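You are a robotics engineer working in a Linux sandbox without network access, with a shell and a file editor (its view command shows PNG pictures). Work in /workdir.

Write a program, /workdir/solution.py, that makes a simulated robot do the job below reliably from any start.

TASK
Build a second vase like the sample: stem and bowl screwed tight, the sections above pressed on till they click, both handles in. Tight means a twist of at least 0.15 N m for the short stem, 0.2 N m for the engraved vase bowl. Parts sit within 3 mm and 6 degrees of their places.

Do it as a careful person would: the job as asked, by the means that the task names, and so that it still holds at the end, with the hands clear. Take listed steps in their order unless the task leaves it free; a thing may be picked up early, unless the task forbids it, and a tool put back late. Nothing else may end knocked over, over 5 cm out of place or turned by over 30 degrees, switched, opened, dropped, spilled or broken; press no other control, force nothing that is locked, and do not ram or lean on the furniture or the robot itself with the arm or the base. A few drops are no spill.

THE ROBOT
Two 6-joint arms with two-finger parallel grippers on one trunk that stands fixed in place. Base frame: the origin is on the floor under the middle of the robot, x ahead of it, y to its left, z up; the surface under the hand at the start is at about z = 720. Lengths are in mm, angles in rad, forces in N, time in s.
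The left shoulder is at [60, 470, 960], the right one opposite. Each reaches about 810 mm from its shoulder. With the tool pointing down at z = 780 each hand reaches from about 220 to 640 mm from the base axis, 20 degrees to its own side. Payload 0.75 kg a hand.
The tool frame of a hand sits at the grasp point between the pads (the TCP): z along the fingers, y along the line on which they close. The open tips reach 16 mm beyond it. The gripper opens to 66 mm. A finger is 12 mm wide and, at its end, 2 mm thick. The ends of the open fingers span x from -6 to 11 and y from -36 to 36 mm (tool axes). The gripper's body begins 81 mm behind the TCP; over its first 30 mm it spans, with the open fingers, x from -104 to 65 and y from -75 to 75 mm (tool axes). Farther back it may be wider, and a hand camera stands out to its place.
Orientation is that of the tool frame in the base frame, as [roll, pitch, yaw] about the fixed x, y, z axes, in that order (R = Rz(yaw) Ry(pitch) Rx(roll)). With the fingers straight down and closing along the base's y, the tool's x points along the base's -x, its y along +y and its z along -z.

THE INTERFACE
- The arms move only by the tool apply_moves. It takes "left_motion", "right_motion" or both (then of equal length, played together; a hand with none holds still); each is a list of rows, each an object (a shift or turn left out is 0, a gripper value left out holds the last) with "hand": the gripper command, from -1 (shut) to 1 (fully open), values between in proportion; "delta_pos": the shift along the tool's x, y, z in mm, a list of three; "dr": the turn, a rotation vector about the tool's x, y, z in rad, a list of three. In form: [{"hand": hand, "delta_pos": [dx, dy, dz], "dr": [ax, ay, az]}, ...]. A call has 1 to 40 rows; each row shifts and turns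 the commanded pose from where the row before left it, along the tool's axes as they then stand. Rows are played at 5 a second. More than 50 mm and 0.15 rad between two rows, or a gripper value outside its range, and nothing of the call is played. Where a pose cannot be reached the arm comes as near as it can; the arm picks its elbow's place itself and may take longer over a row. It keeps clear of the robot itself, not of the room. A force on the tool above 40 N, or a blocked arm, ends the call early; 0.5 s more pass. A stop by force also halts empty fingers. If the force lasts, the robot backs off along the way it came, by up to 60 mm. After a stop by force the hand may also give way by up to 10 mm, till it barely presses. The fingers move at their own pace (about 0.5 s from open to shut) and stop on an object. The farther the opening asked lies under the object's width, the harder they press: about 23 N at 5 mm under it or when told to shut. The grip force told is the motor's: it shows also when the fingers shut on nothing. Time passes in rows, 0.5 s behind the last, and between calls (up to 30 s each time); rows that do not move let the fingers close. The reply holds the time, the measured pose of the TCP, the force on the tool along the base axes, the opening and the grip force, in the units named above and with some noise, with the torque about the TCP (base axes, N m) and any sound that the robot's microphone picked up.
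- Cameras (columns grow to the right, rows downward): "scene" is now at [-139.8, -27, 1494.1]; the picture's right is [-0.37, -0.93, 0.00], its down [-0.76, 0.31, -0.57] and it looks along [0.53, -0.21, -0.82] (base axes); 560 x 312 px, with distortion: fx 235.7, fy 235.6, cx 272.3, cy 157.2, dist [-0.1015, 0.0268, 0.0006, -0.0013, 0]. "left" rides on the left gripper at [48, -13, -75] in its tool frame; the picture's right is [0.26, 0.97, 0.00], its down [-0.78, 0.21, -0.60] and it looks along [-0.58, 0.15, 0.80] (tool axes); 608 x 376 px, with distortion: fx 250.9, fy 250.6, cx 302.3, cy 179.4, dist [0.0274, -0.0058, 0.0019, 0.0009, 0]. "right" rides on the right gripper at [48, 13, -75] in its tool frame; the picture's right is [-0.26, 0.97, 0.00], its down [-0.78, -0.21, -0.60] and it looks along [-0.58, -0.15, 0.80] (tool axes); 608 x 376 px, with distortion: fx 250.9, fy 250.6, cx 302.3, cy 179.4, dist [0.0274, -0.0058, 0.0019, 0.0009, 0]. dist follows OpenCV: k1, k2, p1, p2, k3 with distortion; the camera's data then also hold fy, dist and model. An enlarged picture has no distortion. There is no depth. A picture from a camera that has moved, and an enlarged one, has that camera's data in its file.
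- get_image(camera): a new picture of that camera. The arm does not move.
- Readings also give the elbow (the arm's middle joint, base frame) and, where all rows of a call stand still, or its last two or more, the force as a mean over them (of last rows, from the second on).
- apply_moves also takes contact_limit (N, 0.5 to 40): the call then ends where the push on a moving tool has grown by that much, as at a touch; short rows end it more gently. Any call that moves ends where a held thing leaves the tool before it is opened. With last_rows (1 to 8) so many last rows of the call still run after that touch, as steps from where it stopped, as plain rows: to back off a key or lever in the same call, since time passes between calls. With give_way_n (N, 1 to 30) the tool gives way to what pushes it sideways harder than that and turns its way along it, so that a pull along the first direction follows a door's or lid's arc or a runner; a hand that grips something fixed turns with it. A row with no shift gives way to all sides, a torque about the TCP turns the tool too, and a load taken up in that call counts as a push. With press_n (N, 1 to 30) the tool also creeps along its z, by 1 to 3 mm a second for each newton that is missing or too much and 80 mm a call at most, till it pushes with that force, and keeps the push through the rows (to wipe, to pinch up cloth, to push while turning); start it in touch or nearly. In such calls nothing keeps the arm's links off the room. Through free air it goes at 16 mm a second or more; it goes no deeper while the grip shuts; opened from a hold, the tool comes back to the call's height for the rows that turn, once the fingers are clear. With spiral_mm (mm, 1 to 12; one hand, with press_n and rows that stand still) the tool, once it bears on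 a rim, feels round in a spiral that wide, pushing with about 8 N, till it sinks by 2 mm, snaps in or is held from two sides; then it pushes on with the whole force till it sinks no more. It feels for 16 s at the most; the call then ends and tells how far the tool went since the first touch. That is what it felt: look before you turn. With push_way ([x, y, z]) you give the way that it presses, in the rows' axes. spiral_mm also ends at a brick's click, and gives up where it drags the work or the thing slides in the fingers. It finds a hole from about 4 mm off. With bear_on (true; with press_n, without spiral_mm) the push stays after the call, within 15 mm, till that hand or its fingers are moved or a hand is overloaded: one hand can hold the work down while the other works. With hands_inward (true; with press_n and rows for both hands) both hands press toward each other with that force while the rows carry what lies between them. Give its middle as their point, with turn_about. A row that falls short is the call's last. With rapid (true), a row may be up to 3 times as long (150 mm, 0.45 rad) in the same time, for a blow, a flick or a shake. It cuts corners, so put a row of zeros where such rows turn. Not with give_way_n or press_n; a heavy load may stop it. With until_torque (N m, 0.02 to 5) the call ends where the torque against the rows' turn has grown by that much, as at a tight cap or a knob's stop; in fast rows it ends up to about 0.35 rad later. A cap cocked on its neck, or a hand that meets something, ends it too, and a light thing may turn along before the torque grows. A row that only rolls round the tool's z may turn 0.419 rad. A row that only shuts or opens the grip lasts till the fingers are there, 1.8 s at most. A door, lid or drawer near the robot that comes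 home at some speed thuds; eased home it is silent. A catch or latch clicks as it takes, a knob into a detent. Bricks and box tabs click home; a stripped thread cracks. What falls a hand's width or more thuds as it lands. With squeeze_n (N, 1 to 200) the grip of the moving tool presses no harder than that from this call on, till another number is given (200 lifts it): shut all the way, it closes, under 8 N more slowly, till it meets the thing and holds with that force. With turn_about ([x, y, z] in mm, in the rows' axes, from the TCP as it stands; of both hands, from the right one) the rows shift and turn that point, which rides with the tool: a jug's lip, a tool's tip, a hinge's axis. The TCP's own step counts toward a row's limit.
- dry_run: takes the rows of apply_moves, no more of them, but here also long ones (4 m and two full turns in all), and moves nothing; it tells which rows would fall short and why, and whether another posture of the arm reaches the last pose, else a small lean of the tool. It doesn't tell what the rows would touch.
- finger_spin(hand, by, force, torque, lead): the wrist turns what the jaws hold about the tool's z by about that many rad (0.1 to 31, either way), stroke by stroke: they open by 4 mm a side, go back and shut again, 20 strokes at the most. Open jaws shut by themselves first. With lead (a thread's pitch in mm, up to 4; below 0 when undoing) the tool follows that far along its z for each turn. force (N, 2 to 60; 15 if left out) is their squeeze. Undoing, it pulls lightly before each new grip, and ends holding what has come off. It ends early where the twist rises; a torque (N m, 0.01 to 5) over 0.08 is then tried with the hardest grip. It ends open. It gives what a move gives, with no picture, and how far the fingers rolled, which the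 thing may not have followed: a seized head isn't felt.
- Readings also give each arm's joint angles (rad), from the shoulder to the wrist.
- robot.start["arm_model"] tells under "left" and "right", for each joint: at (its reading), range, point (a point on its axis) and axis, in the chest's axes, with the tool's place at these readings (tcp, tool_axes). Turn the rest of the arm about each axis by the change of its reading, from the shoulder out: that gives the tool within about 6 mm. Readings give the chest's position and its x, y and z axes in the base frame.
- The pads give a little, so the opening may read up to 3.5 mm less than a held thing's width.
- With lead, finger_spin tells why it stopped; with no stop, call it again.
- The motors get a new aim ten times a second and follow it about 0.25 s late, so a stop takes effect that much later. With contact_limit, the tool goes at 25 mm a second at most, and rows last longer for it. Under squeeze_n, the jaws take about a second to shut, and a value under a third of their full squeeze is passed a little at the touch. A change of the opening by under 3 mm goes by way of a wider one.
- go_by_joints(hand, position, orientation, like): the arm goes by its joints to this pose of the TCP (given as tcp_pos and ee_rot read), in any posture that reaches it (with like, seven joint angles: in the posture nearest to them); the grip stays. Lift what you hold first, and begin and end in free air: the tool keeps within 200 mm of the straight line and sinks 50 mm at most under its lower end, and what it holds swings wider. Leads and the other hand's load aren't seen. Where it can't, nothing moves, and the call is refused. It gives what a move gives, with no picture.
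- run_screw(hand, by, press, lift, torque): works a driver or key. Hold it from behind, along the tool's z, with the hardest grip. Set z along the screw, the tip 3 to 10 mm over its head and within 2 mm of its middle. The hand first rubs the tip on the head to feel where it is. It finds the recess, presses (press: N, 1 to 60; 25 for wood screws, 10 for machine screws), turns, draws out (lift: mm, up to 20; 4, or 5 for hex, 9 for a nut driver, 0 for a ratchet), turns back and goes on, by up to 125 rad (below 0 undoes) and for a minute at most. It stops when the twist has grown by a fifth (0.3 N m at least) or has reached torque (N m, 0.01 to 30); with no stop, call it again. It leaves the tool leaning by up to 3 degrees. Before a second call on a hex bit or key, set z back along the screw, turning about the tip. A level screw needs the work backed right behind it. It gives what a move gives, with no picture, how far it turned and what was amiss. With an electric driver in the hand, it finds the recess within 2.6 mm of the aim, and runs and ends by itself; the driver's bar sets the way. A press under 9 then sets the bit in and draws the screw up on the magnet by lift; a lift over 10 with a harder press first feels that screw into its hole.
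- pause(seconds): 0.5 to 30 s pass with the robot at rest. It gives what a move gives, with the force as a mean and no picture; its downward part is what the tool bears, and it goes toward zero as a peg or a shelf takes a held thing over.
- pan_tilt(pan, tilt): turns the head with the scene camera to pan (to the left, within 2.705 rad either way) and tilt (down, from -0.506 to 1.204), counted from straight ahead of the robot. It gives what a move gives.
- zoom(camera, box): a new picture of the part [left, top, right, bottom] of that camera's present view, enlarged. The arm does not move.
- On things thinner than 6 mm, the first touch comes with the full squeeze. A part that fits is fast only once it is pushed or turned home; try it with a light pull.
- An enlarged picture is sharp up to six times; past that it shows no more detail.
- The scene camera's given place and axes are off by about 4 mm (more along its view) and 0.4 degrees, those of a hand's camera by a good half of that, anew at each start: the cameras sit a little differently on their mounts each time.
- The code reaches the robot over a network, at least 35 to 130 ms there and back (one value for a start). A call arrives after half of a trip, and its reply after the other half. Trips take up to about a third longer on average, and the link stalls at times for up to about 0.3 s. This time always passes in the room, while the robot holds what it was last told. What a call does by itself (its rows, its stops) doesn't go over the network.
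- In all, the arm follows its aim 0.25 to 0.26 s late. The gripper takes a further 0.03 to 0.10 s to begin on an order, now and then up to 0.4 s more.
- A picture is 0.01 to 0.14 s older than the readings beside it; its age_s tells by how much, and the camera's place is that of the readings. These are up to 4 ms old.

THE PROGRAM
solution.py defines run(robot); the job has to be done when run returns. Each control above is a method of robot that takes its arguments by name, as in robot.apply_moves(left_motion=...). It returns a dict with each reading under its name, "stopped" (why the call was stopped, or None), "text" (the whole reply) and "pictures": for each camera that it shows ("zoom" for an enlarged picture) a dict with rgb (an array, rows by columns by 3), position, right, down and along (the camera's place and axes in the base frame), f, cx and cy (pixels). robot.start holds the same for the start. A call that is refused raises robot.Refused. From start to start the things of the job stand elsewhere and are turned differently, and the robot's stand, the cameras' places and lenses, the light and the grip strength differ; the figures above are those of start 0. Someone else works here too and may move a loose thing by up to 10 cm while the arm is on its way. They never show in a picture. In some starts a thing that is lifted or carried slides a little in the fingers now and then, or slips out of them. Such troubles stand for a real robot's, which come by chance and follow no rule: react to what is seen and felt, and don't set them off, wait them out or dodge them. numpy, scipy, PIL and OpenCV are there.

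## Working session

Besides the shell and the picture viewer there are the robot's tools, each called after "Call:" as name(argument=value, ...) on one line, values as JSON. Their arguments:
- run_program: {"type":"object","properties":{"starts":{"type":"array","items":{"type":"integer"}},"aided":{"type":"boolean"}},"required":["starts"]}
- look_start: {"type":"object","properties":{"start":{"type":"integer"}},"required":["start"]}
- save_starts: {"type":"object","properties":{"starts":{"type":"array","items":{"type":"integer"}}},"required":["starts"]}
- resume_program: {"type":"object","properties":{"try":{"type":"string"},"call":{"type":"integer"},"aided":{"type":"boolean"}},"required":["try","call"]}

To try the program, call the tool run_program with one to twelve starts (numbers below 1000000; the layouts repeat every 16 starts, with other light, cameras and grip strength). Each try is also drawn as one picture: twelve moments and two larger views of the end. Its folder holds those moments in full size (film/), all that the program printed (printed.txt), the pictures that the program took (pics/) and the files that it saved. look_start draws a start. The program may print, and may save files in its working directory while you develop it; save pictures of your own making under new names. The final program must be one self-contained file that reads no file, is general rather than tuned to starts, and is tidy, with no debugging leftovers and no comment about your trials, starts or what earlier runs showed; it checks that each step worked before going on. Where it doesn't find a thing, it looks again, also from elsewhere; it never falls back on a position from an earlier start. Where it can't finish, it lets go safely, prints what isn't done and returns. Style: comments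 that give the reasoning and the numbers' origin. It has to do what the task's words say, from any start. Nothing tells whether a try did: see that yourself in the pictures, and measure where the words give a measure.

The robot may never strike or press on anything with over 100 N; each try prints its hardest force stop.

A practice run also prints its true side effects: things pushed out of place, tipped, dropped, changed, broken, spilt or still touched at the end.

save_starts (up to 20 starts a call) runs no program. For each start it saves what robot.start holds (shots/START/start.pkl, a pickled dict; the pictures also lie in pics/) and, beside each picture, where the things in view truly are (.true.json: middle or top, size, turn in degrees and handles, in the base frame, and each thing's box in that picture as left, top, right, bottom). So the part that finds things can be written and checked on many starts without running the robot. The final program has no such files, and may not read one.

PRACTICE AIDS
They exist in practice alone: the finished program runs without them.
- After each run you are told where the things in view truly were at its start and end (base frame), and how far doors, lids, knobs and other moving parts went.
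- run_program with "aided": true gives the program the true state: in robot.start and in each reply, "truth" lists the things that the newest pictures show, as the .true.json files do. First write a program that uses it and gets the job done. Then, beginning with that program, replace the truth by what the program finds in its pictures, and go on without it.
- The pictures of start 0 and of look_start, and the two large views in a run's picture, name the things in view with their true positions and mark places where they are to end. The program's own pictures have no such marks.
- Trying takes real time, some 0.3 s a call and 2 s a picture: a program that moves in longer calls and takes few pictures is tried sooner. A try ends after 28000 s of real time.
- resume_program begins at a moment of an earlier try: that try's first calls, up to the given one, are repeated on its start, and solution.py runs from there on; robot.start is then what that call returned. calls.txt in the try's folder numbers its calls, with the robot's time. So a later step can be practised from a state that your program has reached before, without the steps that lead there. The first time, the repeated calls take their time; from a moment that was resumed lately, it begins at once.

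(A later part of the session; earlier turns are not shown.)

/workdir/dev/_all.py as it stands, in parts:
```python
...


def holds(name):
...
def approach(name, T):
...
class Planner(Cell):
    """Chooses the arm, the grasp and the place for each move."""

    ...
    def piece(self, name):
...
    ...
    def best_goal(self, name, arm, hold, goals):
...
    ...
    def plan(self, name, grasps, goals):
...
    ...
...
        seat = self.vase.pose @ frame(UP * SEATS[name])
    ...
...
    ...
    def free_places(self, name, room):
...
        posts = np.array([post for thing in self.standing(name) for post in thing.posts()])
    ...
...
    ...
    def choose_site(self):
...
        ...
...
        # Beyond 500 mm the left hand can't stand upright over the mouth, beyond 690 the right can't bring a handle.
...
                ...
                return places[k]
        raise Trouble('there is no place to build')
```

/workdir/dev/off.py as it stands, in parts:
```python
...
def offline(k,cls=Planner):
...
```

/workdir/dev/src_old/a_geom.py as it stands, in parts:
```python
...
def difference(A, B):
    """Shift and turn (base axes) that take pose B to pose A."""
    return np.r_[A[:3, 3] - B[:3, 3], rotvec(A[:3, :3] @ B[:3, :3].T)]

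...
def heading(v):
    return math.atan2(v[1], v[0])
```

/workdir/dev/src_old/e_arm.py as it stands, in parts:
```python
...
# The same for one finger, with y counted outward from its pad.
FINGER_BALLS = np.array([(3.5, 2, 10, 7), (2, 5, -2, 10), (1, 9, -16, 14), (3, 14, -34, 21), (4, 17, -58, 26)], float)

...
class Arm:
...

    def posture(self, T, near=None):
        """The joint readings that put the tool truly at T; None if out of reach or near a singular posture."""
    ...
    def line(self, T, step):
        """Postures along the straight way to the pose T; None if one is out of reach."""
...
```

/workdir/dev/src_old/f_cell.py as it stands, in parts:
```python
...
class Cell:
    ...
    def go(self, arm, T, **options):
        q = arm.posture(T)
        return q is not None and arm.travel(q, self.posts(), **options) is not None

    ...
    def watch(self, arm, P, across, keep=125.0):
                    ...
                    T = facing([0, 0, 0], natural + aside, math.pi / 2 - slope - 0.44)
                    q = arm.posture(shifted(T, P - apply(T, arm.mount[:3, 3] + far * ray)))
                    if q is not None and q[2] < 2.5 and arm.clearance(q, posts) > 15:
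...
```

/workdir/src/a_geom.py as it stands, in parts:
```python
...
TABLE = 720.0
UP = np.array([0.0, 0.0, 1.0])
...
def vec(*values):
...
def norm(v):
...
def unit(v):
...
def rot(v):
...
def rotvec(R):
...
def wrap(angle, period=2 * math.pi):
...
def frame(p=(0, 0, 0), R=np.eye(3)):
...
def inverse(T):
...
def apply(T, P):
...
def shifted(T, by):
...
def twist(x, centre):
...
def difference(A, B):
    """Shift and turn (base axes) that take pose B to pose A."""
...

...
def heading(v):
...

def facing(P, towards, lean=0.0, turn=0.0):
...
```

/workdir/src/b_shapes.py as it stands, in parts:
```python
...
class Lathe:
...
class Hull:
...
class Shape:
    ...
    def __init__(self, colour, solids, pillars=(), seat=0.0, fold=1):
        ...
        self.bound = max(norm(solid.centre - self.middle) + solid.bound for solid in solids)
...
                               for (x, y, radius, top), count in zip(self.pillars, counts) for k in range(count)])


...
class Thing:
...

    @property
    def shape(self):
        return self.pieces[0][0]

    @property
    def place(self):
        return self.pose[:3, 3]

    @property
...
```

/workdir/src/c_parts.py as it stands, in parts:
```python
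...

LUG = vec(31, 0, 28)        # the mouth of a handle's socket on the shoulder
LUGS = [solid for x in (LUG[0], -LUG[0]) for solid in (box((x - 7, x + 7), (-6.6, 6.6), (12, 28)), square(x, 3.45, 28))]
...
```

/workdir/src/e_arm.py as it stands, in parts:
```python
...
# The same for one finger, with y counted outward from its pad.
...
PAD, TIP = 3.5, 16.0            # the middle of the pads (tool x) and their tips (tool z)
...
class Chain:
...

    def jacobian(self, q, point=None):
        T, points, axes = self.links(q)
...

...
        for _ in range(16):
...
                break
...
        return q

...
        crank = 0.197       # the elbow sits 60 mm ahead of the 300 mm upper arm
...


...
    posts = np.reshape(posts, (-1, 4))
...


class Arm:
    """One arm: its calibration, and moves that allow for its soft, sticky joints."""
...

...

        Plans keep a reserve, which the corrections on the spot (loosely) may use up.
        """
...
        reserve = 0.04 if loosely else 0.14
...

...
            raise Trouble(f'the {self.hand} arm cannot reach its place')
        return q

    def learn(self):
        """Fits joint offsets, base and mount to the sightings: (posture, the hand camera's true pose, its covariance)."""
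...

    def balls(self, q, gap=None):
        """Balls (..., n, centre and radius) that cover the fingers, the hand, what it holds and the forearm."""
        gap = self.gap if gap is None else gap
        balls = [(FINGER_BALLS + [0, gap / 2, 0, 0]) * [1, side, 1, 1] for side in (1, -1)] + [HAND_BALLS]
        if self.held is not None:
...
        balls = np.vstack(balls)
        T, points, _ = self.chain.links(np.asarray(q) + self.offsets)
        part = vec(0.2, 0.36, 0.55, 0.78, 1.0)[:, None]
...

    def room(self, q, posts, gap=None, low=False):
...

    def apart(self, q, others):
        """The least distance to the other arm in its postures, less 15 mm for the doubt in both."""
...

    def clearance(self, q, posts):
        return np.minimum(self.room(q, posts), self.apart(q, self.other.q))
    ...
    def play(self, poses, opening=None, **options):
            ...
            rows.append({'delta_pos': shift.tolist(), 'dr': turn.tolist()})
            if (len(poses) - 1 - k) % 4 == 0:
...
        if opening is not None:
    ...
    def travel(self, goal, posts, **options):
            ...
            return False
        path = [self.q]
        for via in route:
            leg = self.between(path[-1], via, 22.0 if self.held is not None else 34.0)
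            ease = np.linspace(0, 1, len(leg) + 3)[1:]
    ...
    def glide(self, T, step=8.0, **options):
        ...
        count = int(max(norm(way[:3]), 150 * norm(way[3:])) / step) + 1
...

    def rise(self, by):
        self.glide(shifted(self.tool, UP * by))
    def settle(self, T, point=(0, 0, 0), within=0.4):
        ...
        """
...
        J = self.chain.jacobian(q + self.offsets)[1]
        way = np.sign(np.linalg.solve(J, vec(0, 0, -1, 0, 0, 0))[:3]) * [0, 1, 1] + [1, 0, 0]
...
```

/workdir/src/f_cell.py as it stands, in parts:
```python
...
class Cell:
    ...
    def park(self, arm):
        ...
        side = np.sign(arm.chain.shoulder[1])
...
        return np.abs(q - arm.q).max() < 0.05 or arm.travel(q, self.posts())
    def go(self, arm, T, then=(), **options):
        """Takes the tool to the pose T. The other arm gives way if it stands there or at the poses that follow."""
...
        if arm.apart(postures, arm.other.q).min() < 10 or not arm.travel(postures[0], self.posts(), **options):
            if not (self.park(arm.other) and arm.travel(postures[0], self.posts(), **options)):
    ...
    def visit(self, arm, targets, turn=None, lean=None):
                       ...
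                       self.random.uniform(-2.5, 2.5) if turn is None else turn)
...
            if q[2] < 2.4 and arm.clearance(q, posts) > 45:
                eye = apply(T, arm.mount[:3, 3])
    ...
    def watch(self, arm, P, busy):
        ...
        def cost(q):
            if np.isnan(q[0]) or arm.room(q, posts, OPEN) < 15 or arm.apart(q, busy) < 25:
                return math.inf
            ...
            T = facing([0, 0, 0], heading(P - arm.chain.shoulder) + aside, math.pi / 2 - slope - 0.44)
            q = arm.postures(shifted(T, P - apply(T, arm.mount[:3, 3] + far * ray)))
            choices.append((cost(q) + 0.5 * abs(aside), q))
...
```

```bash
cd /workdir; python3 - <<'EOF'
p='src/a_geom.py'; s=open(p).read()
s=s.replace('''    return np.r_[A[:3, 3] - B[:3, 3], rotvec(A[:3, :3] @ B[:3, :3].T)]''','''    return np.concatenate([A[..., :3, 3] - B[..., :3, 3], rotvec(A[..., :3, :3] @ np.swapaxes(B[..., :3, :3], -1, -2))], -1)''')
s=s.replace("    return math.atan2(v[1], v[0])","    return np.arctan2(v[..., 1], v[..., 0])")
open(p,'w').write(s)

p='src/e_arm.py'; s=open(p).read()
s=s.replace("FINGER_BALLS = np.array([(3.5, 2, 10, 7), (2, 5, -2, 10), (1, 9, -16, 14), (3, 14, -34, 21), (4, 17, -58, 26)], float)",
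"FINGER_BALLS = np.array([(3.5, 1, 11, 7), (2, 4, -1, 10), (-6, 9, -14, 10), (8, 9, -14, 10), (-9, 13, -30, 13), (9, 13, -30, 13),\n                         (-9, 17, -54, 18), (17, 17, -52, 18)], float)")
i=s.index("    def jacobian(self"); j=s.index("class Arm:")
s=s[:i]+'''    def jacobian(self, q, point=None):
        T, points, axes = self.links(q)
        arms = (T[..., None, :3, 3] if point is None else point) - points
        return T, np.swapaxes(np.concatenate([np.cross(axes, arms), axes], -1), -1, -2)

    def solve(self, poses, guesses):
        """The postures for a stack of poses, by Newton's method; NaN where it fails."""
        q, scale = np.array(guesses, float), vec(1, 1, 1, 200, 200, 200)
        busy = np.flatnonzero(np.isfinite(q).all(1))
        for _ in range(16):
            if len(busy) == 0:
                break
            now, J = self.jacobian(q[busy])
            error, J = difference(poses[busy], now) * scale, J * scale[:, None]
            step = np.linalg.solve(J.swapaxes(1, 2) @ J + 1e-3 * np.eye(6), J.swapaxes(1, 2) @ error[..., None])[..., 0]
            q[busy] += step * 0.5 / np.maximum(np.abs(step).max(1, keepdims=True), 0.5)
            busy = busy[np.abs(error).max(1) > 0.1]
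        q[busy] = np.nan
        return q

    def guess(self, poses):
        """Elbow-up postures near a stack of poses; NaN beyond the arm's length."""
        wrist = poses[:, :3, 3] - self.wrist * poses[:, :3, 2] - self.shoulder
        stretch = np.linalg.norm(wrist, axis=1) / (self.upper + self.fore)
        half = np.arccos(np.minimum(stretch, 1))
        slope = np.arctan2(np.hypot(wrist[:, 0], wrist[:, 1]), wrist[:, 2])
        crank = 0.197       # the elbow sits 60 mm ahead of the 300 mm upper arm
        pitch = np.arctan2(np.sum(poses[:, :2, 2] * unit(wrist[:, :2]), 1), poses[:, 2, 2]) % (2 * math.pi)
        q = np.c_[heading(wrist) * self.axes[0][2], slope - half - crank, 2 * half + crank, 0 * half, pitch - slope - half, 0 * half]
        across = np.einsum('nij,ni->nj', self.pose(q)[:, :3, :3], poses[:, :3, 0])
        q[:, 5] = heading(across) * np.sign(self.axes[5] @ self.tool[:3, 2])
        return np.where(stretch[:, None] < 0.997, q, np.nan)


def distance(balls, posts):
    """From each ball (centre, radius) to the nearest of the posts (x, y, radius, top); below 0 inside."""
    posts = np.reshape(posts, (-1, 4))
    side = np.hypot(balls[..., 0:1] - posts[:, 0], balls[..., 1:2] - posts[:, 1]) - posts[:, 2]
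    above = balls[..., 2:3] - posts[:, 3]
    return np.where((side > 0) & (above > 0), np.hypot(side, above), np.maximum(side, above)).min(-1) - balls[..., 3]


'''+s[j:]
i=s.index("    def posture(self"); j=s.index("    def learn(self")
s=s[:i]+'''    def postures(self, poses, near=None, loosely=False):
        """The joint readings that put the tool truly at the poses; NaN if out of reach or near a singular posture.

        Plans keep a reserve, which the corrections on the spot (loosely) may use up.
        """
        stack = frame(-self.base) @ np.reshape(poses, (-1, 4, 4))
        q = self.chain.solve(stack, self.chain.guess(stack) if near is None else [near + self.offsets] * len(stack)) - self.offsets
        reserve = 0.04 if loosely else 0.14
        low = np.maximum(self.chain.range[:, 0], [-3.1, -3.1, 0.22 + reserve, -1.6, 0.16, -3.1]) + reserve
        high = np.minimum(self.chain.range[:, 1], [3.1, 3.1, 2.7, 1.6, 3.1, 3.1]) - reserve
        return np.where(((q > low) & (q < high)).all(1, keepdims=True), q, np.nan).reshape(*np.shape(poses)[:-2], 6)

    def reach(self, poses, near=None):
        """The postures for poses that the arm is about to take."""
        q = self.postures(poses, near, loosely=True)
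        if np.isnan(q).any():
            raise Trouble(f'the {self.hand} arm cannot reach its place')
        return q

'''+s[j:]
i=s.index("    def balls(self"); j=s.index("    def clearance(self")
s=s[:i]+'''    def balls(self, q, gap=None):
        """Balls (..., n, centre and radius) that cover what the hand holds, the fingers, the hand and the forearm."""
        gap = self.gap if gap is None else gap
        balls = [(FINGER_BALLS + [0, gap / 2, 0, 0]) * [1, side, 1, 1] for side in (1, -1)] + [HAND_BALLS]
        if self.held is not None:
            balls += [np.c_[apply(self.hold @ place, shape.balls[:, :3]), shape.balls[:, 3]] for shape, place in self.held.pieces]
        balls = np.vstack(balls)
        T, points, _ = self.chain.links(np.asarray(q) + self.offsets)
        part = vec(0.2, 0.36, 0.55, 0.78, 1.0)[:, None]
        centres = np.concatenate([balls[:, :3] @ np.swapaxes(T[..., :3, :3], -1, -2) + T[..., None, :3, 3],
                                  points[..., 4:5, :] * (1 - part) + points[..., 2:3, :] * part], -2) + self.base
        radii = np.broadcast_to(np.r_[balls[:, 3], 52, 50, 35, 35, 50][:, None], centres.shape[:-1] + (1,))
        return np.concatenate([centres, radii], -1)

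    def room(self, q, posts, gap=None, low=False):
        """The least distance to the posts and to the cell's floor, under which the fingers and their load may go if `low`."""
        balls = self.balls(q, gap)
        height = balls[..., 2] - balls[..., 3] - self.cell.floor
        first = 2 * len(FINGER_BALLS)
        height = height[..., first:first + len(HAND_BALLS)] if low else height
        return np.minimum(distance(balls, posts).min(-1), height.min(-1))

    def apart(self, q, others):
        """The least distance to the other arm in its postures, less 15 mm for the doubt in both."""
        own, far = self.balls(q)[..., None, :], self.other.balls(others, OPEN).reshape(-1, 4)
        return (np.linalg.norm(own[..., :3] - far[:, :3], axis=-1) - own[..., 3] - far[:, 3]).min((-1, -2)) - 15

'''+s[j:]
s=s.replace("cover what the hand holds, the fingers, the hand and the forearm","cover the fingers, the hand, what it holds and the forearm")
s=s.replace('''            if (len(poses) - 1 - k) % 4 == 0:
                aim = self.chain.solve(self.command, self.aim)
                self.aim = self.aim if aim is None else aim''','''            if (len(poses) - 1 - k) % 4 == 0:
                aim = self.chain.solve(self.command[None], [self.aim])[0]
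                self.aim = np.where(np.isnan(aim), self.aim, aim)''')
i=s.index("        path = [self.q]\n        for k in range(1, count + 1):\n            path.append(self.posture(twist"); j=s.index("    def rise(self")
s=s[:i]+'''        self.follow(self.reach([twist(way * k / count, start[:3, 3]) @ start for k in range(1, count + 1)], self.q), **options)

'''+s[j:]
s=s.replace('''        q = self.posture(T, self.q, loosely=True)
        if q is None:
            raise Trouble(f'the {self.hand} arm cannot reach its place')
''','''        q = self.reach(T, self.q)
''')
open(p,'w').write(s)

p='src/c_parts.py'; s=open(p).read()
open(p,'w').write(s)
p='src/b_shapes.py'; s=open(p).read()
s=s.replace('''
    @property
    def balls(self):
        """Balls (centre, radius) that cover the pillars."""
        counts = (self.pillars[:, 3] / self.pillars[:, 2]).astype(int) + 1
        return np.array([(x, y, top * (k + 0.5) / count, math.hypot(radius, top / count / 2))
                         for (x, y, radius, top), count in zip(self.pillars, counts) for k in range(count)])
''','''        counts = (self.pillars[:, 3] / self.pillars[:, 2] / 2).astype(int) + 1      # of balls (centre, radius) to a pillar
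        self.balls = np.array([(x, y, top * (k + 0.5) / count, math.hypot(radius, top / count / 2))
                               for (x, y, radius, top), count in zip(self.pillars, counts) for k in range(count)])
''')
open(p,'w').write(s)

p='src/f_cell.py'; s=open(p).read()
s=s.replace("q = arm.posture(facing([280, 500 * side, 1080], 0.13 * side, 0.1))","q = arm.reach(facing([280, 500 * side, 1080], 0.13 * side, 0.1))")
s=s.replace('''        postures = [arm.posture(pose, loosely=True) for pose in (T, *then)]
        if any(q is None for q in postures):
            raise Trouble(f'the {arm.hand} arm cannot reach its place')
        if arm.apart(np.array(postures), arm.other.q)''','''        postures = arm.reach([T, *then])
        if arm.apart(postures, arm.other.q)''')
s=s.replace('''            q = arm.posture(T)
            if q is not None and q[2] < 2.4 and''','''            q = arm.postures(T)
            if q[2] < 2.4 and''')
s=s.replace("if q is None or q[2] > 2.5 or arm.room","if np.isnan(q[0]) or arm.room")
s=s.replace("q = arm.posture(shifted(T, P - apply","q = arm.postures(shifted(T, P - apply")
open(p,'w').write(s)
EOF
cat > src/g_plan.py <<'EOF'


# ---------------------------------------------------------------- choosing grasps and places

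# Where the pads meet each part: height on the part, distance behind the fingertips, the gap they then
# read and the opening to come with. They hold the widest ring, the foot by its stud, a handle by its top.
Grip = collections.namedtuple('Grip', 'height depth gap opening')
GRIPS = {'foot': Grip(32, 6, 7.0, 36), 'bead': Grip(5.5, 2, 35.3, 56), 'stem': Grip(15, 4.5, 26.7, 50),
         'bowl': Grip(45, 5, 56.6, OPEN), 'band': Grip(8, 4, 58.0, OPEN), 'shoulder': Grip(7, 3.5, 57.4, OPEN),
         'collar': Grip(7.5, 3.5, 30.7, 52), 'neck': Grip(14, 4, 22.9, 46), 'knop': Grip(12, 5, 28.8, 52),
         'mouth': Grip(44, 7, 52.1, OPEN), 'handle': Grip(77.5, 6.5, 7.3, 32), 'block': Grip(16, 6, 49.0, OPEN)}
PARTS = {**SHAPES, 'handle': HANDLE, 'block': BLOCK}
Grasp = collections.namedtuple('Grasp', 'cost arm hold balls')
AWKWARD = 2.5       # the cost from which another way is looked for


def pinch(name, towards, lean):
    """The tool's pose in a part's frame when the middles of the pads meet it. The fingers close level."""
    grip = GRIPS[name]
    return facing([6 if name == 'handle' else 0, 0, grip.height], towards, lean) @ frame([-PAD, 0, grip.depth - TIP])


def holds(name):
    """The costs and the poses of all ways to hold a part."""
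    if name == 'handle':    # leaning so that the hand will clear the vase's mouth
        ways = [(3 * abs(lean - 0.52), math.pi, lean) for lean in (0.42, 0.52, 0.65, 0.8)]
    else:
        free = {'shoulder': 0.55, 'block': 0.1}.get(name, math.pi)      # off the lugs; flat on the block's sides
        ways = [(2 * abs(lean) + 0.3 * (lean < 0), towards, lean) for towards in np.arange(36) * math.pi / 18
                if abs(wrap(towards, math.pi)) < free for lean in (0, 0.15, 0.3, 0.45, 0.6, -0.2, -0.4, -0.6)]
    return np.array([way[0] for way in ways]), np.array([pinch(name, *way[1:]) for way in ways])


def approach(name, T):
    """The tool's poses, on a new axis before the last two: at a grip, over the part, and back from there for a look."""
    over = shifted(T, UP * (PARTS[name].height - GRIPS[name].height + GRIPS[name].depth + 5))
    return np.stack([T, over, over @ frame([0, 0, -32])], -3)


def all_round(T, count=24, cost=0.0):
    return [(cost, T @ frame(R=rot(UP * 2 * math.pi * k / count))) for k in range(count)]


def crowding(room):
    """The cost of coming close to something. The balls are 3 to 8 mm bigger than the hand."""
    return np.where(room > 1, np.maximum(14 - room, 0) / 5, math.inf)


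def strain(arm, name, poses, posts):
    """The costs of series of tool poses (close to things, nearly stretched, wrist turned far), and their postures."""
    q = arm.postures(poses)
    able = np.isfinite(q).all((1, 2))
    costs = np.full(len(q), math.inf)
    if able.any():
        costs[able] = crowding(arm.room(q[able], posts, GRIPS[name].opening, low=True).min(1)) \
            + 3 * np.maximum(0.8 - q[able, :, 2].min(1), 0) + np.abs(q[able, 0]) @ vec(0, 0, 0, 0.5, 0, 0.15)
    return costs, q


class Planner(Cell):
    """Chooses the arm, the grasp and the place for each move."""

    @property
    def vase(self):
        return self.things['foot']

    def piece(self, name):
        """A section's pose in the vase's frame; None if it isn't on yet."""
        return next((place for shape, place in self.vase.pieces if shape is SHAPES[name]), None)

    def grasps(self, name, pose, posts):
        """The ways in which either arm can take a part that stands at a pose, the easiest first."""
        prices, poses = holds(name)
        found = []
        for arm in self.arms.values():
            costs, q = strain(arm, name, approach(name, pose @ poses), posts)
            found += [Grasp(prices[k] + costs[k], arm, poses[k], arm.balls(q[k], GRIPS[name].opening))
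                      for k in np.argsort(prices + costs)[:80] if costs[k] < math.inf]
        return sorted(found, key=lambda grasp: grasp.cost)

    def best_goal(self, name, arm, hold, goals):
        """Of the goals (cost, pose of the part), the easiest one to reach with a hold: its cost, pose and postures."""
        tools = np.array([goal for _, goal in goals]) @ hold
        posts = self.posts(name, 'foot') if goals[0][1][2, 3] > TABLE + 10 else self.posts(name)
        costs, q = strain(arm, name, np.stack([tools, shifted(tools, UP * 45)], 1), posts)
        costs += [cost for cost, _ in goals]
        return costs.min(), goals[costs.argmin()][1], q[costs.argmin()]

    def plan(self, name, grasps, goals):
        """The easiest of the grasps that also reaches one of the goals, with the cost of both."""
        best, tried = Grasp(math.inf, None, None, None), collections.Counter()
        for grasp in grasps if goals else []:
            kind = grasp.arm, round(grasp.hold[2, 0], 2)        # grasps of the same lean reach much the same goals
            tried[kind] += 1
            if grasp.cost < best.cost and tried[kind] <= 2:
                cost = grasp.cost + self.best_goal(name, grasp.arm, grasp.hold, goals)[0]
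                best = grasp._replace(cost=cost) if cost < best.cost else best
        return best

    def seats(self, name):
        """The poses in which a section may sit on the vase, each with a cost."""
        seat = self.vase.pose @ frame(UP * SEATS[name])
        if name == 'shoulder':      # best with a lug toward the arm that brings the handles
            seat = seat @ frame(R=rot(UP * (heading(self.right.chain.shoulder - self.vase.place) - heading(seat[:3, 0]))))
            return [(2 * abs(wrap(k * math.pi / 12, math.pi)), T) for k, (_, T) in enumerate(all_round(seat))]
        if name == 'mouth':         # on the sample a petal points along the lugs
            return all_round(seat @ frame(R=self.piece('shoulder')[:3, :3]), 8)
        return all_round(seat)

    @staticmethod
    def tower(site, name):
        """The posts of the vase when a section's turn comes. It wanders by a centimetre while it is screwed."""
        count = ORDER.index(name)
        posts = Thing(KIT['sample'][:count], frame(site)).posts()
        return [(x, y, radius + 10, top) for x, y, radius, top in posts]

    def free_places(self, name, room):
        """Places for a thing with some mm of room all round it; among the kit, where the table is known to be."""
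        posts = np.array([post for thing in self.standing(name) for post in thing.posts()])
        known = np.array([post for thing in self.things.values() for post in thing.posts()] + self.vacated)
        radius = PARTS[name].radius
        front, back = max((known[:, 0] - known[:, 2]).min() + radius + 15, PLATE_EDGE + 95), known[:, 0].max()
        right, left = known[:, 1].min() + radius, known[:, 1].max() + 60
        places = np.array([(x, y, TABLE) for x in np.arange(front, max(back, front + 1), 12) for y in np.arange(right, left, 12)])
        gaps = np.linalg.norm(places[:, None, :2] - posts[:, :2], axis=-1) - posts[:, 2] - radius
        return places[(gaps > room).all(1)]

    def resting_places(self, name, posts):
        """Poses on the table, with costs, from which a thing is easily taken: parts by the left hand, handles by the right."""
        thing, places = self.things[name], self.free_places(name, 22)
        costs = np.linalg.norm(places - thing.place, axis=1) / 500
        if len(places) == 0:
            return []
        if name == 'block':
            poses = np.array([frame(P, thing.pose[:3, :3]) for P in places])
            for _, place in thing.pieces[1:]:
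                costs += strain(self.right, 'handle', approach('handle', poses @ place @ pinch('handle', math.pi, 0.52)), posts)[0]
            return [(costs[k], poses[k]) for k in np.argsort(costs)[:60] if costs[k] < math.inf]
        poses = np.array([frame(P, rot(UP * heading(P - self.left.chain.shoulder))) for P in places])
        costs += np.min([2 * lean + strain(self.left, name, approach(name, poses @ pinch(name, 0, lean)), posts)[0]
                         for lean in (0, 0.3)], axis=0)
        # Both the easiest places and the easy ones nearest to the right arm, which may have to bring it.
        nearest = costs + np.linalg.norm(places - self.right.chain.shoulder, axis=1) / 40
        chosen = set(np.argsort(costs)[:6]) | set(np.argsort(nearest)[:30:3])
        return [goal for k in chosen if costs[k] < math.inf for goal in all_round(poses[k], 12, costs[k])]

    def choose_site(self):
        """Where to build: in easy reach of both arms, and so that the growing vase stands in the way of few grasps."""
        foot, places = self.vase, self.free_places('foot', 16)
        stay = np.linalg.norm(places - foot.place, axis=1).min(initial=99) < 10
        places = np.vstack([foot.place, places]) if stay else places
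        to_left, to_right = (np.linalg.norm((places - arm.chain.shoulder)[:, :2], axis=1) for arm in self.arms.values())
        # Beyond 500 mm the left hand can't stand upright over the mouth, beyond 690 the right can't bring a handle.
        costs = (np.maximum(to_left - 450, 0) + np.maximum(to_right - 630, 0) + 20 * np.maximum(to_left - 490, 0)
                 + 20 * np.maximum(to_right - 685, 0)) / 40
        costs[0] -= 1.0 * stay
        # The left hand has to swing all round while it screws.
        costs += crowding(distance(np.c_[places + UP * 165, 90 + 0 * costs], self.posts(*ORDER)) + 14) * 3
        order = np.argsort(costs)[:120]
        for count, name in enumerate(ORDER[1:], 1):
            grasps = self.grasps(name, self.things[name].pose, self.posts(*ORDER[:count + 1]))[::2]
            prices, balls = np.array([grasp.cost for grasp in grasps]), np.array([grasp.balls for grasp in grasps])
            for k in order if grasps else []:
                extra = np.min(prices + crowding(distance(balls, self.tower(places[k], name)).min((1, 2)))) - prices[0]
                costs[k] += min(extra, AWKWARD)     # at worst the part is set aside first
        lifts = self.grasps('foot', foot.pose, self.posts('foot'))
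        for k in order[np.argsort(costs[order])]:
            if stay and k == 0 or self.plan('foot', lifts, all_round(frame(places[k]))).cost < math.inf:
                return places[k]
        raise Trouble('there is no place to build')
EOF
sed -i 's/arm.q=arm.posture(/arm.q=arm.reach(/; s/return math.asin(h\[2,0\])/return -math.asin(h[2,0])/' dev/off.py
cat > dev/t21.py <<'EOF'
from off import *
def show(g): return 'NONE' if g.arm is None else '%s%.2f/%.1f'%(g.arm.hand[0],lean(g.hold),g.cost)
for k in map(int,sys.argv[1:]):
    c=offline(k); t=time.time(); line=[]
    try: site=c.choose_site()
    except Trouble as e: print(k,e); continue
    line.append('%.0fs site %s moved %.0f dl %.0f dr %.0f'%(time.time()-t,site[:2].round(),norm(site-c.vase.place),norm((site-c.left.chain.shoulder)[:2]),norm((site-c.right.chain.shoulder)[:2])))
    for n in ORDER:
        G=c.grasps(n,c.things[n].pose,c.posts(n)); G0=c.grasps(n,c.things[n].pose,c.posts(n,'foot'))
        goals=all_round(frame(site)) if n=='foot' else c.seats(n)
        g=c.plan(n,G,goals)
        if g.cost>1.2:
            line.append('%s %s (pick %s, no tower %s)'%(n,show(g),show(G[0]) if G else '-',show(G0[0]) if G0 else '-'))
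            if g.cost>AWKWARD and G and n!='foot': line[-1]+=' relay '+show(c.plan(n,G,c.resting_places(n,c.posts(n))))
        if n=='foot': c.vase.pose=frame(site)
        else: c.vacated+=c.things.pop(n).posts(); c.vase.pieces.append((SHAPES[n],inverse(c.vase.pose)@goals[0][1]))
    B=c.things['block']
    for j in (1,2):
        B.pieces=[KIT['block'][0]]+[KIT['block'][2]]*(j==1)
        G=c.grasps('handle',B.pose@KIT['block'][j][1],c.posts())
        line.append('H%d %s'%(j,show(G[0]) if G else '-'))
    B.pieces=KIT['block']; line.append('block '+show(c.plan('block',c.grasps('block',B.pose,c.posts('block')),c.resting_places('block',c.posts('block')))))
    print(k,' | '.join(line),'%.0fs'%(time.time()-t),flush=True)
EOF
cd dev; export OMP_NUM_THREADS=1 OPENBLAS_NUM_THREADS=1; time (python3 t21.py 0 1 2 3 4 5 6 7 > /tmp/a.txt 2>&1 & python3 t21.py 8 9 10 11 12 13 14 15 > /tmp/b.txt 2>&1; wait); cat /tmp/a.txt /tmp/b.txt
```

```text
0 2s site [393. 128.] moved 158 dl 477 dr 685 | stem NONE (pick r-0.00/0.0, no tower r-0.00/0.0) relay r-0.00/0.8 | bowl r0.60/1.6 (pick r0.45/1.1, no tower r0.45/1.1) | shoulder NONE (pick -, no tower -) | collar NONE (pick -, no tower l0.60/3.8) | knop NONE (pick r-0.00/0.0, no tower r-0.00/0.0) relay r-0.00/0.4 | H1 r0.52/0.6 | H2 - | block r0.30/2.4 4s
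1 2s site [390. 128.] moved 254 dl 475 dr 683 | foot l0.60/1.8 (pick r-0.00/0.0, no tower r-0.00/0.0) | bead NONE (pick -, no tower -) | bowl r0.60/1.9 (pick r-0.00/0.8, no tower r-0.00/0.8) | neck l-0.60/4.6 (pick l-0.60/4.2, no tower l-0.00/0.0) relay l-0.60/7.2 | knop NONE (pick r-0.00/0.2, no tower r-0.00/0.2) relay r-0.00/0.9 | mouth NONE (pick r0.15/0.3, no tower r0.15/0.3) relay r0.15/0.6 | H1 r0.52/0.7 | H2 r0.52/1.7 | block r0.15/2.0 5s
2 2s site [400. 115.] moved 143 dl 492 dr 677 | bead NONE (pick r-0.00/0.0, no tower r-0.00/0.0) relay r-0.00/1.1 | bowl r0.45/2.2 (pick r0.30/0.9, no tower r0.30/0.9) | H1 r0.52/0.4 | H2 r0.52/0.4 | block r-0.00/0.9 5s
3 2s site [347. 146.] moved 168 dl 433 dr 680 | bowl NONE (pick r-0.00/0.0, no tower r-0.00/0.0) relay r-0.00/0.5 | knop l0.45/1.4 (pick r0.45/1.0, no tower l0.15/0.3) | H1 r0.42/0.4 | H2 r0.52/0.4 | block r-0.00/0.8 5s
4 2s site [375. 104.] moved 234 dl 483 dr 655 | bead NONE (pick r-0.00/0.0, no tower r-0.00/0.0) relay r-0.00/0.3 | shoulder l0.45/1.5 (pick l0.45/1.0, no tower l0.45/1.0) | neck l-0.40/2.0 (pick l-0.40/1.7, no tower l-0.00/0.0) | knop NONE (pick r-0.00/0.0, no tower r-0.00/0.0) relay r-0.00/0.5 | H1 r0.52/0.7 | H2 r0.42/0.9 | block r-0.00/1.4 4s
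5 2s site [287.  50.] moved 197 dl 477 dr 568 | H1 r0.52/0.5 | H2 r0.42/1.7 | block r-0.00/1.5 4s
6 2s site [305.  68.] moved 152 dl 470 dr 591 | bead r-0.20/1.2 (pick r-0.00/0.2, no tower r-0.00/0.2) | knop r0.45/2.4 (pick r0.45/2.4, no tower l0.45/2.4) | mouth l-0.40/2.1 (pick l-0.40/1.7, no tower l-0.00/0.0) | H1 r0.52/0.8 | H2 r0.52/0.7 | block r-0.00/1.7 5s
7 3s site [345.  74.] moved 62 dl 488 dr 614 | knop NONE (pick -, no tower l-0.00/0.0) | H1 r0.52/0.5 | H2 r0.42/0.6 | block r0.30/2.5 5s
8 2s site [352. 110.] moved 137 dl 463 dr 650 | knop l-0.40/3.6 (pick l-0.40/3.3, no tower l-0.00/0.0) relay l-0.40/3.7 | H1 r0.52/0.6 | H2 r0.52/0.6 | block r-0.00/1.4 5s
9 2s site [368. 180.] moved 225 dl 423 dr 720 | foot l0.45/1.4 (pick r0.30/0.6, no tower r0.30/0.6) | bowl NONE (pick r0.60/3.0, no tower r0.60/3.0) relay r0.60/3.5 | collar l-0.40/1.6 (pick l-0.40/1.6, no tower l-0.00/0.0) | H1 r0.52/0.7 | H2 r0.52/0.6 | block r-0.00/1.4 4s
10 3s site [401. 122.] moved 48 dl 487 dr 683 | bead l-0.40/1.4 (pick l-0.40/1.4, no tower l-0.40/1.4) | collar l-0.40/3.2 (pick l-0.40/3.0, no tower l-0.00/0.0) relay l-0.40/3.3 | H1 r0.52/0.8 | H2 r0.52/0.7 | block r-0.20/2.3 5s
11 2s site [387. 118.] moved 120 dl 481 dr 673 | bead l0.45/3.6 (pick r-0.00/0.0, no tower r-0.00/0.0) relay r0.15/1.5 | band l0.30/1.6 (pick l0.30/1.6, no tower l-0.00/0.0) | knop r0.60/4.5 (pick r0.15/0.3, no tower r0.15/0.3) relay r0.15/0.6 | mouth l0.60/1.8 (pick l0.60/1.8, no tower l-0.00/0.0) | H1 - | H2 - | block r-0.00/1.7 4s
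12 2s site [330.  88.] moved 62 dl 467 dr 620 | H1 r0.42/0.6 | H2 r0.52/0.5 | block r-0.00/1.2 4s
13 3s site [401. 140.] moved 191 dl 474 dr 699 | bowl l0.60/1.8 (pick r-0.00/0.0, no tower r-0.00/0.0) | neck l-0.40/1.8 (pick l-0.40/1.5, no tower l-0.00/0.0) | H1 r0.52/0.8 | H2 r0.52/0.8 | block r-0.00/1.7 5s
14 2s site [281.  82.] moved 276 dl 447 dr 595 | foot l0.30/1.4 (pick l0.30/1.1, no tower l0.30/1.1) | bead l-0.40/2.1 (pick l-0.40/2.0, no tower l-0.40/2.0) | shoulder NONE (pick -, no tower r-0.20/0.8) | knop r-0.40/2.6 (pick r-0.40/2.1, no tower r-0.40/2.1) relay r-0.40/3.1 | H1 r0.52/0.7 | H2 r0.42/1.6 | block r-0.00/1.5 5s
15 3s site [413. 120.] moved 30 dl 497 dr 688 | band l0.30/1.6 (pick l0.30/1.5, no tower l-0.00/0.0) | collar l-0.40/1.8 (pick l-0.40/1.5, no tower l-0.40/1.2) | H1 r0.52/0.8 | H2 r0.52/0.7 | block r-0.00/1.5 5s
real	0m38.543s
user	1m11.518s
sys	0m2.906s
```

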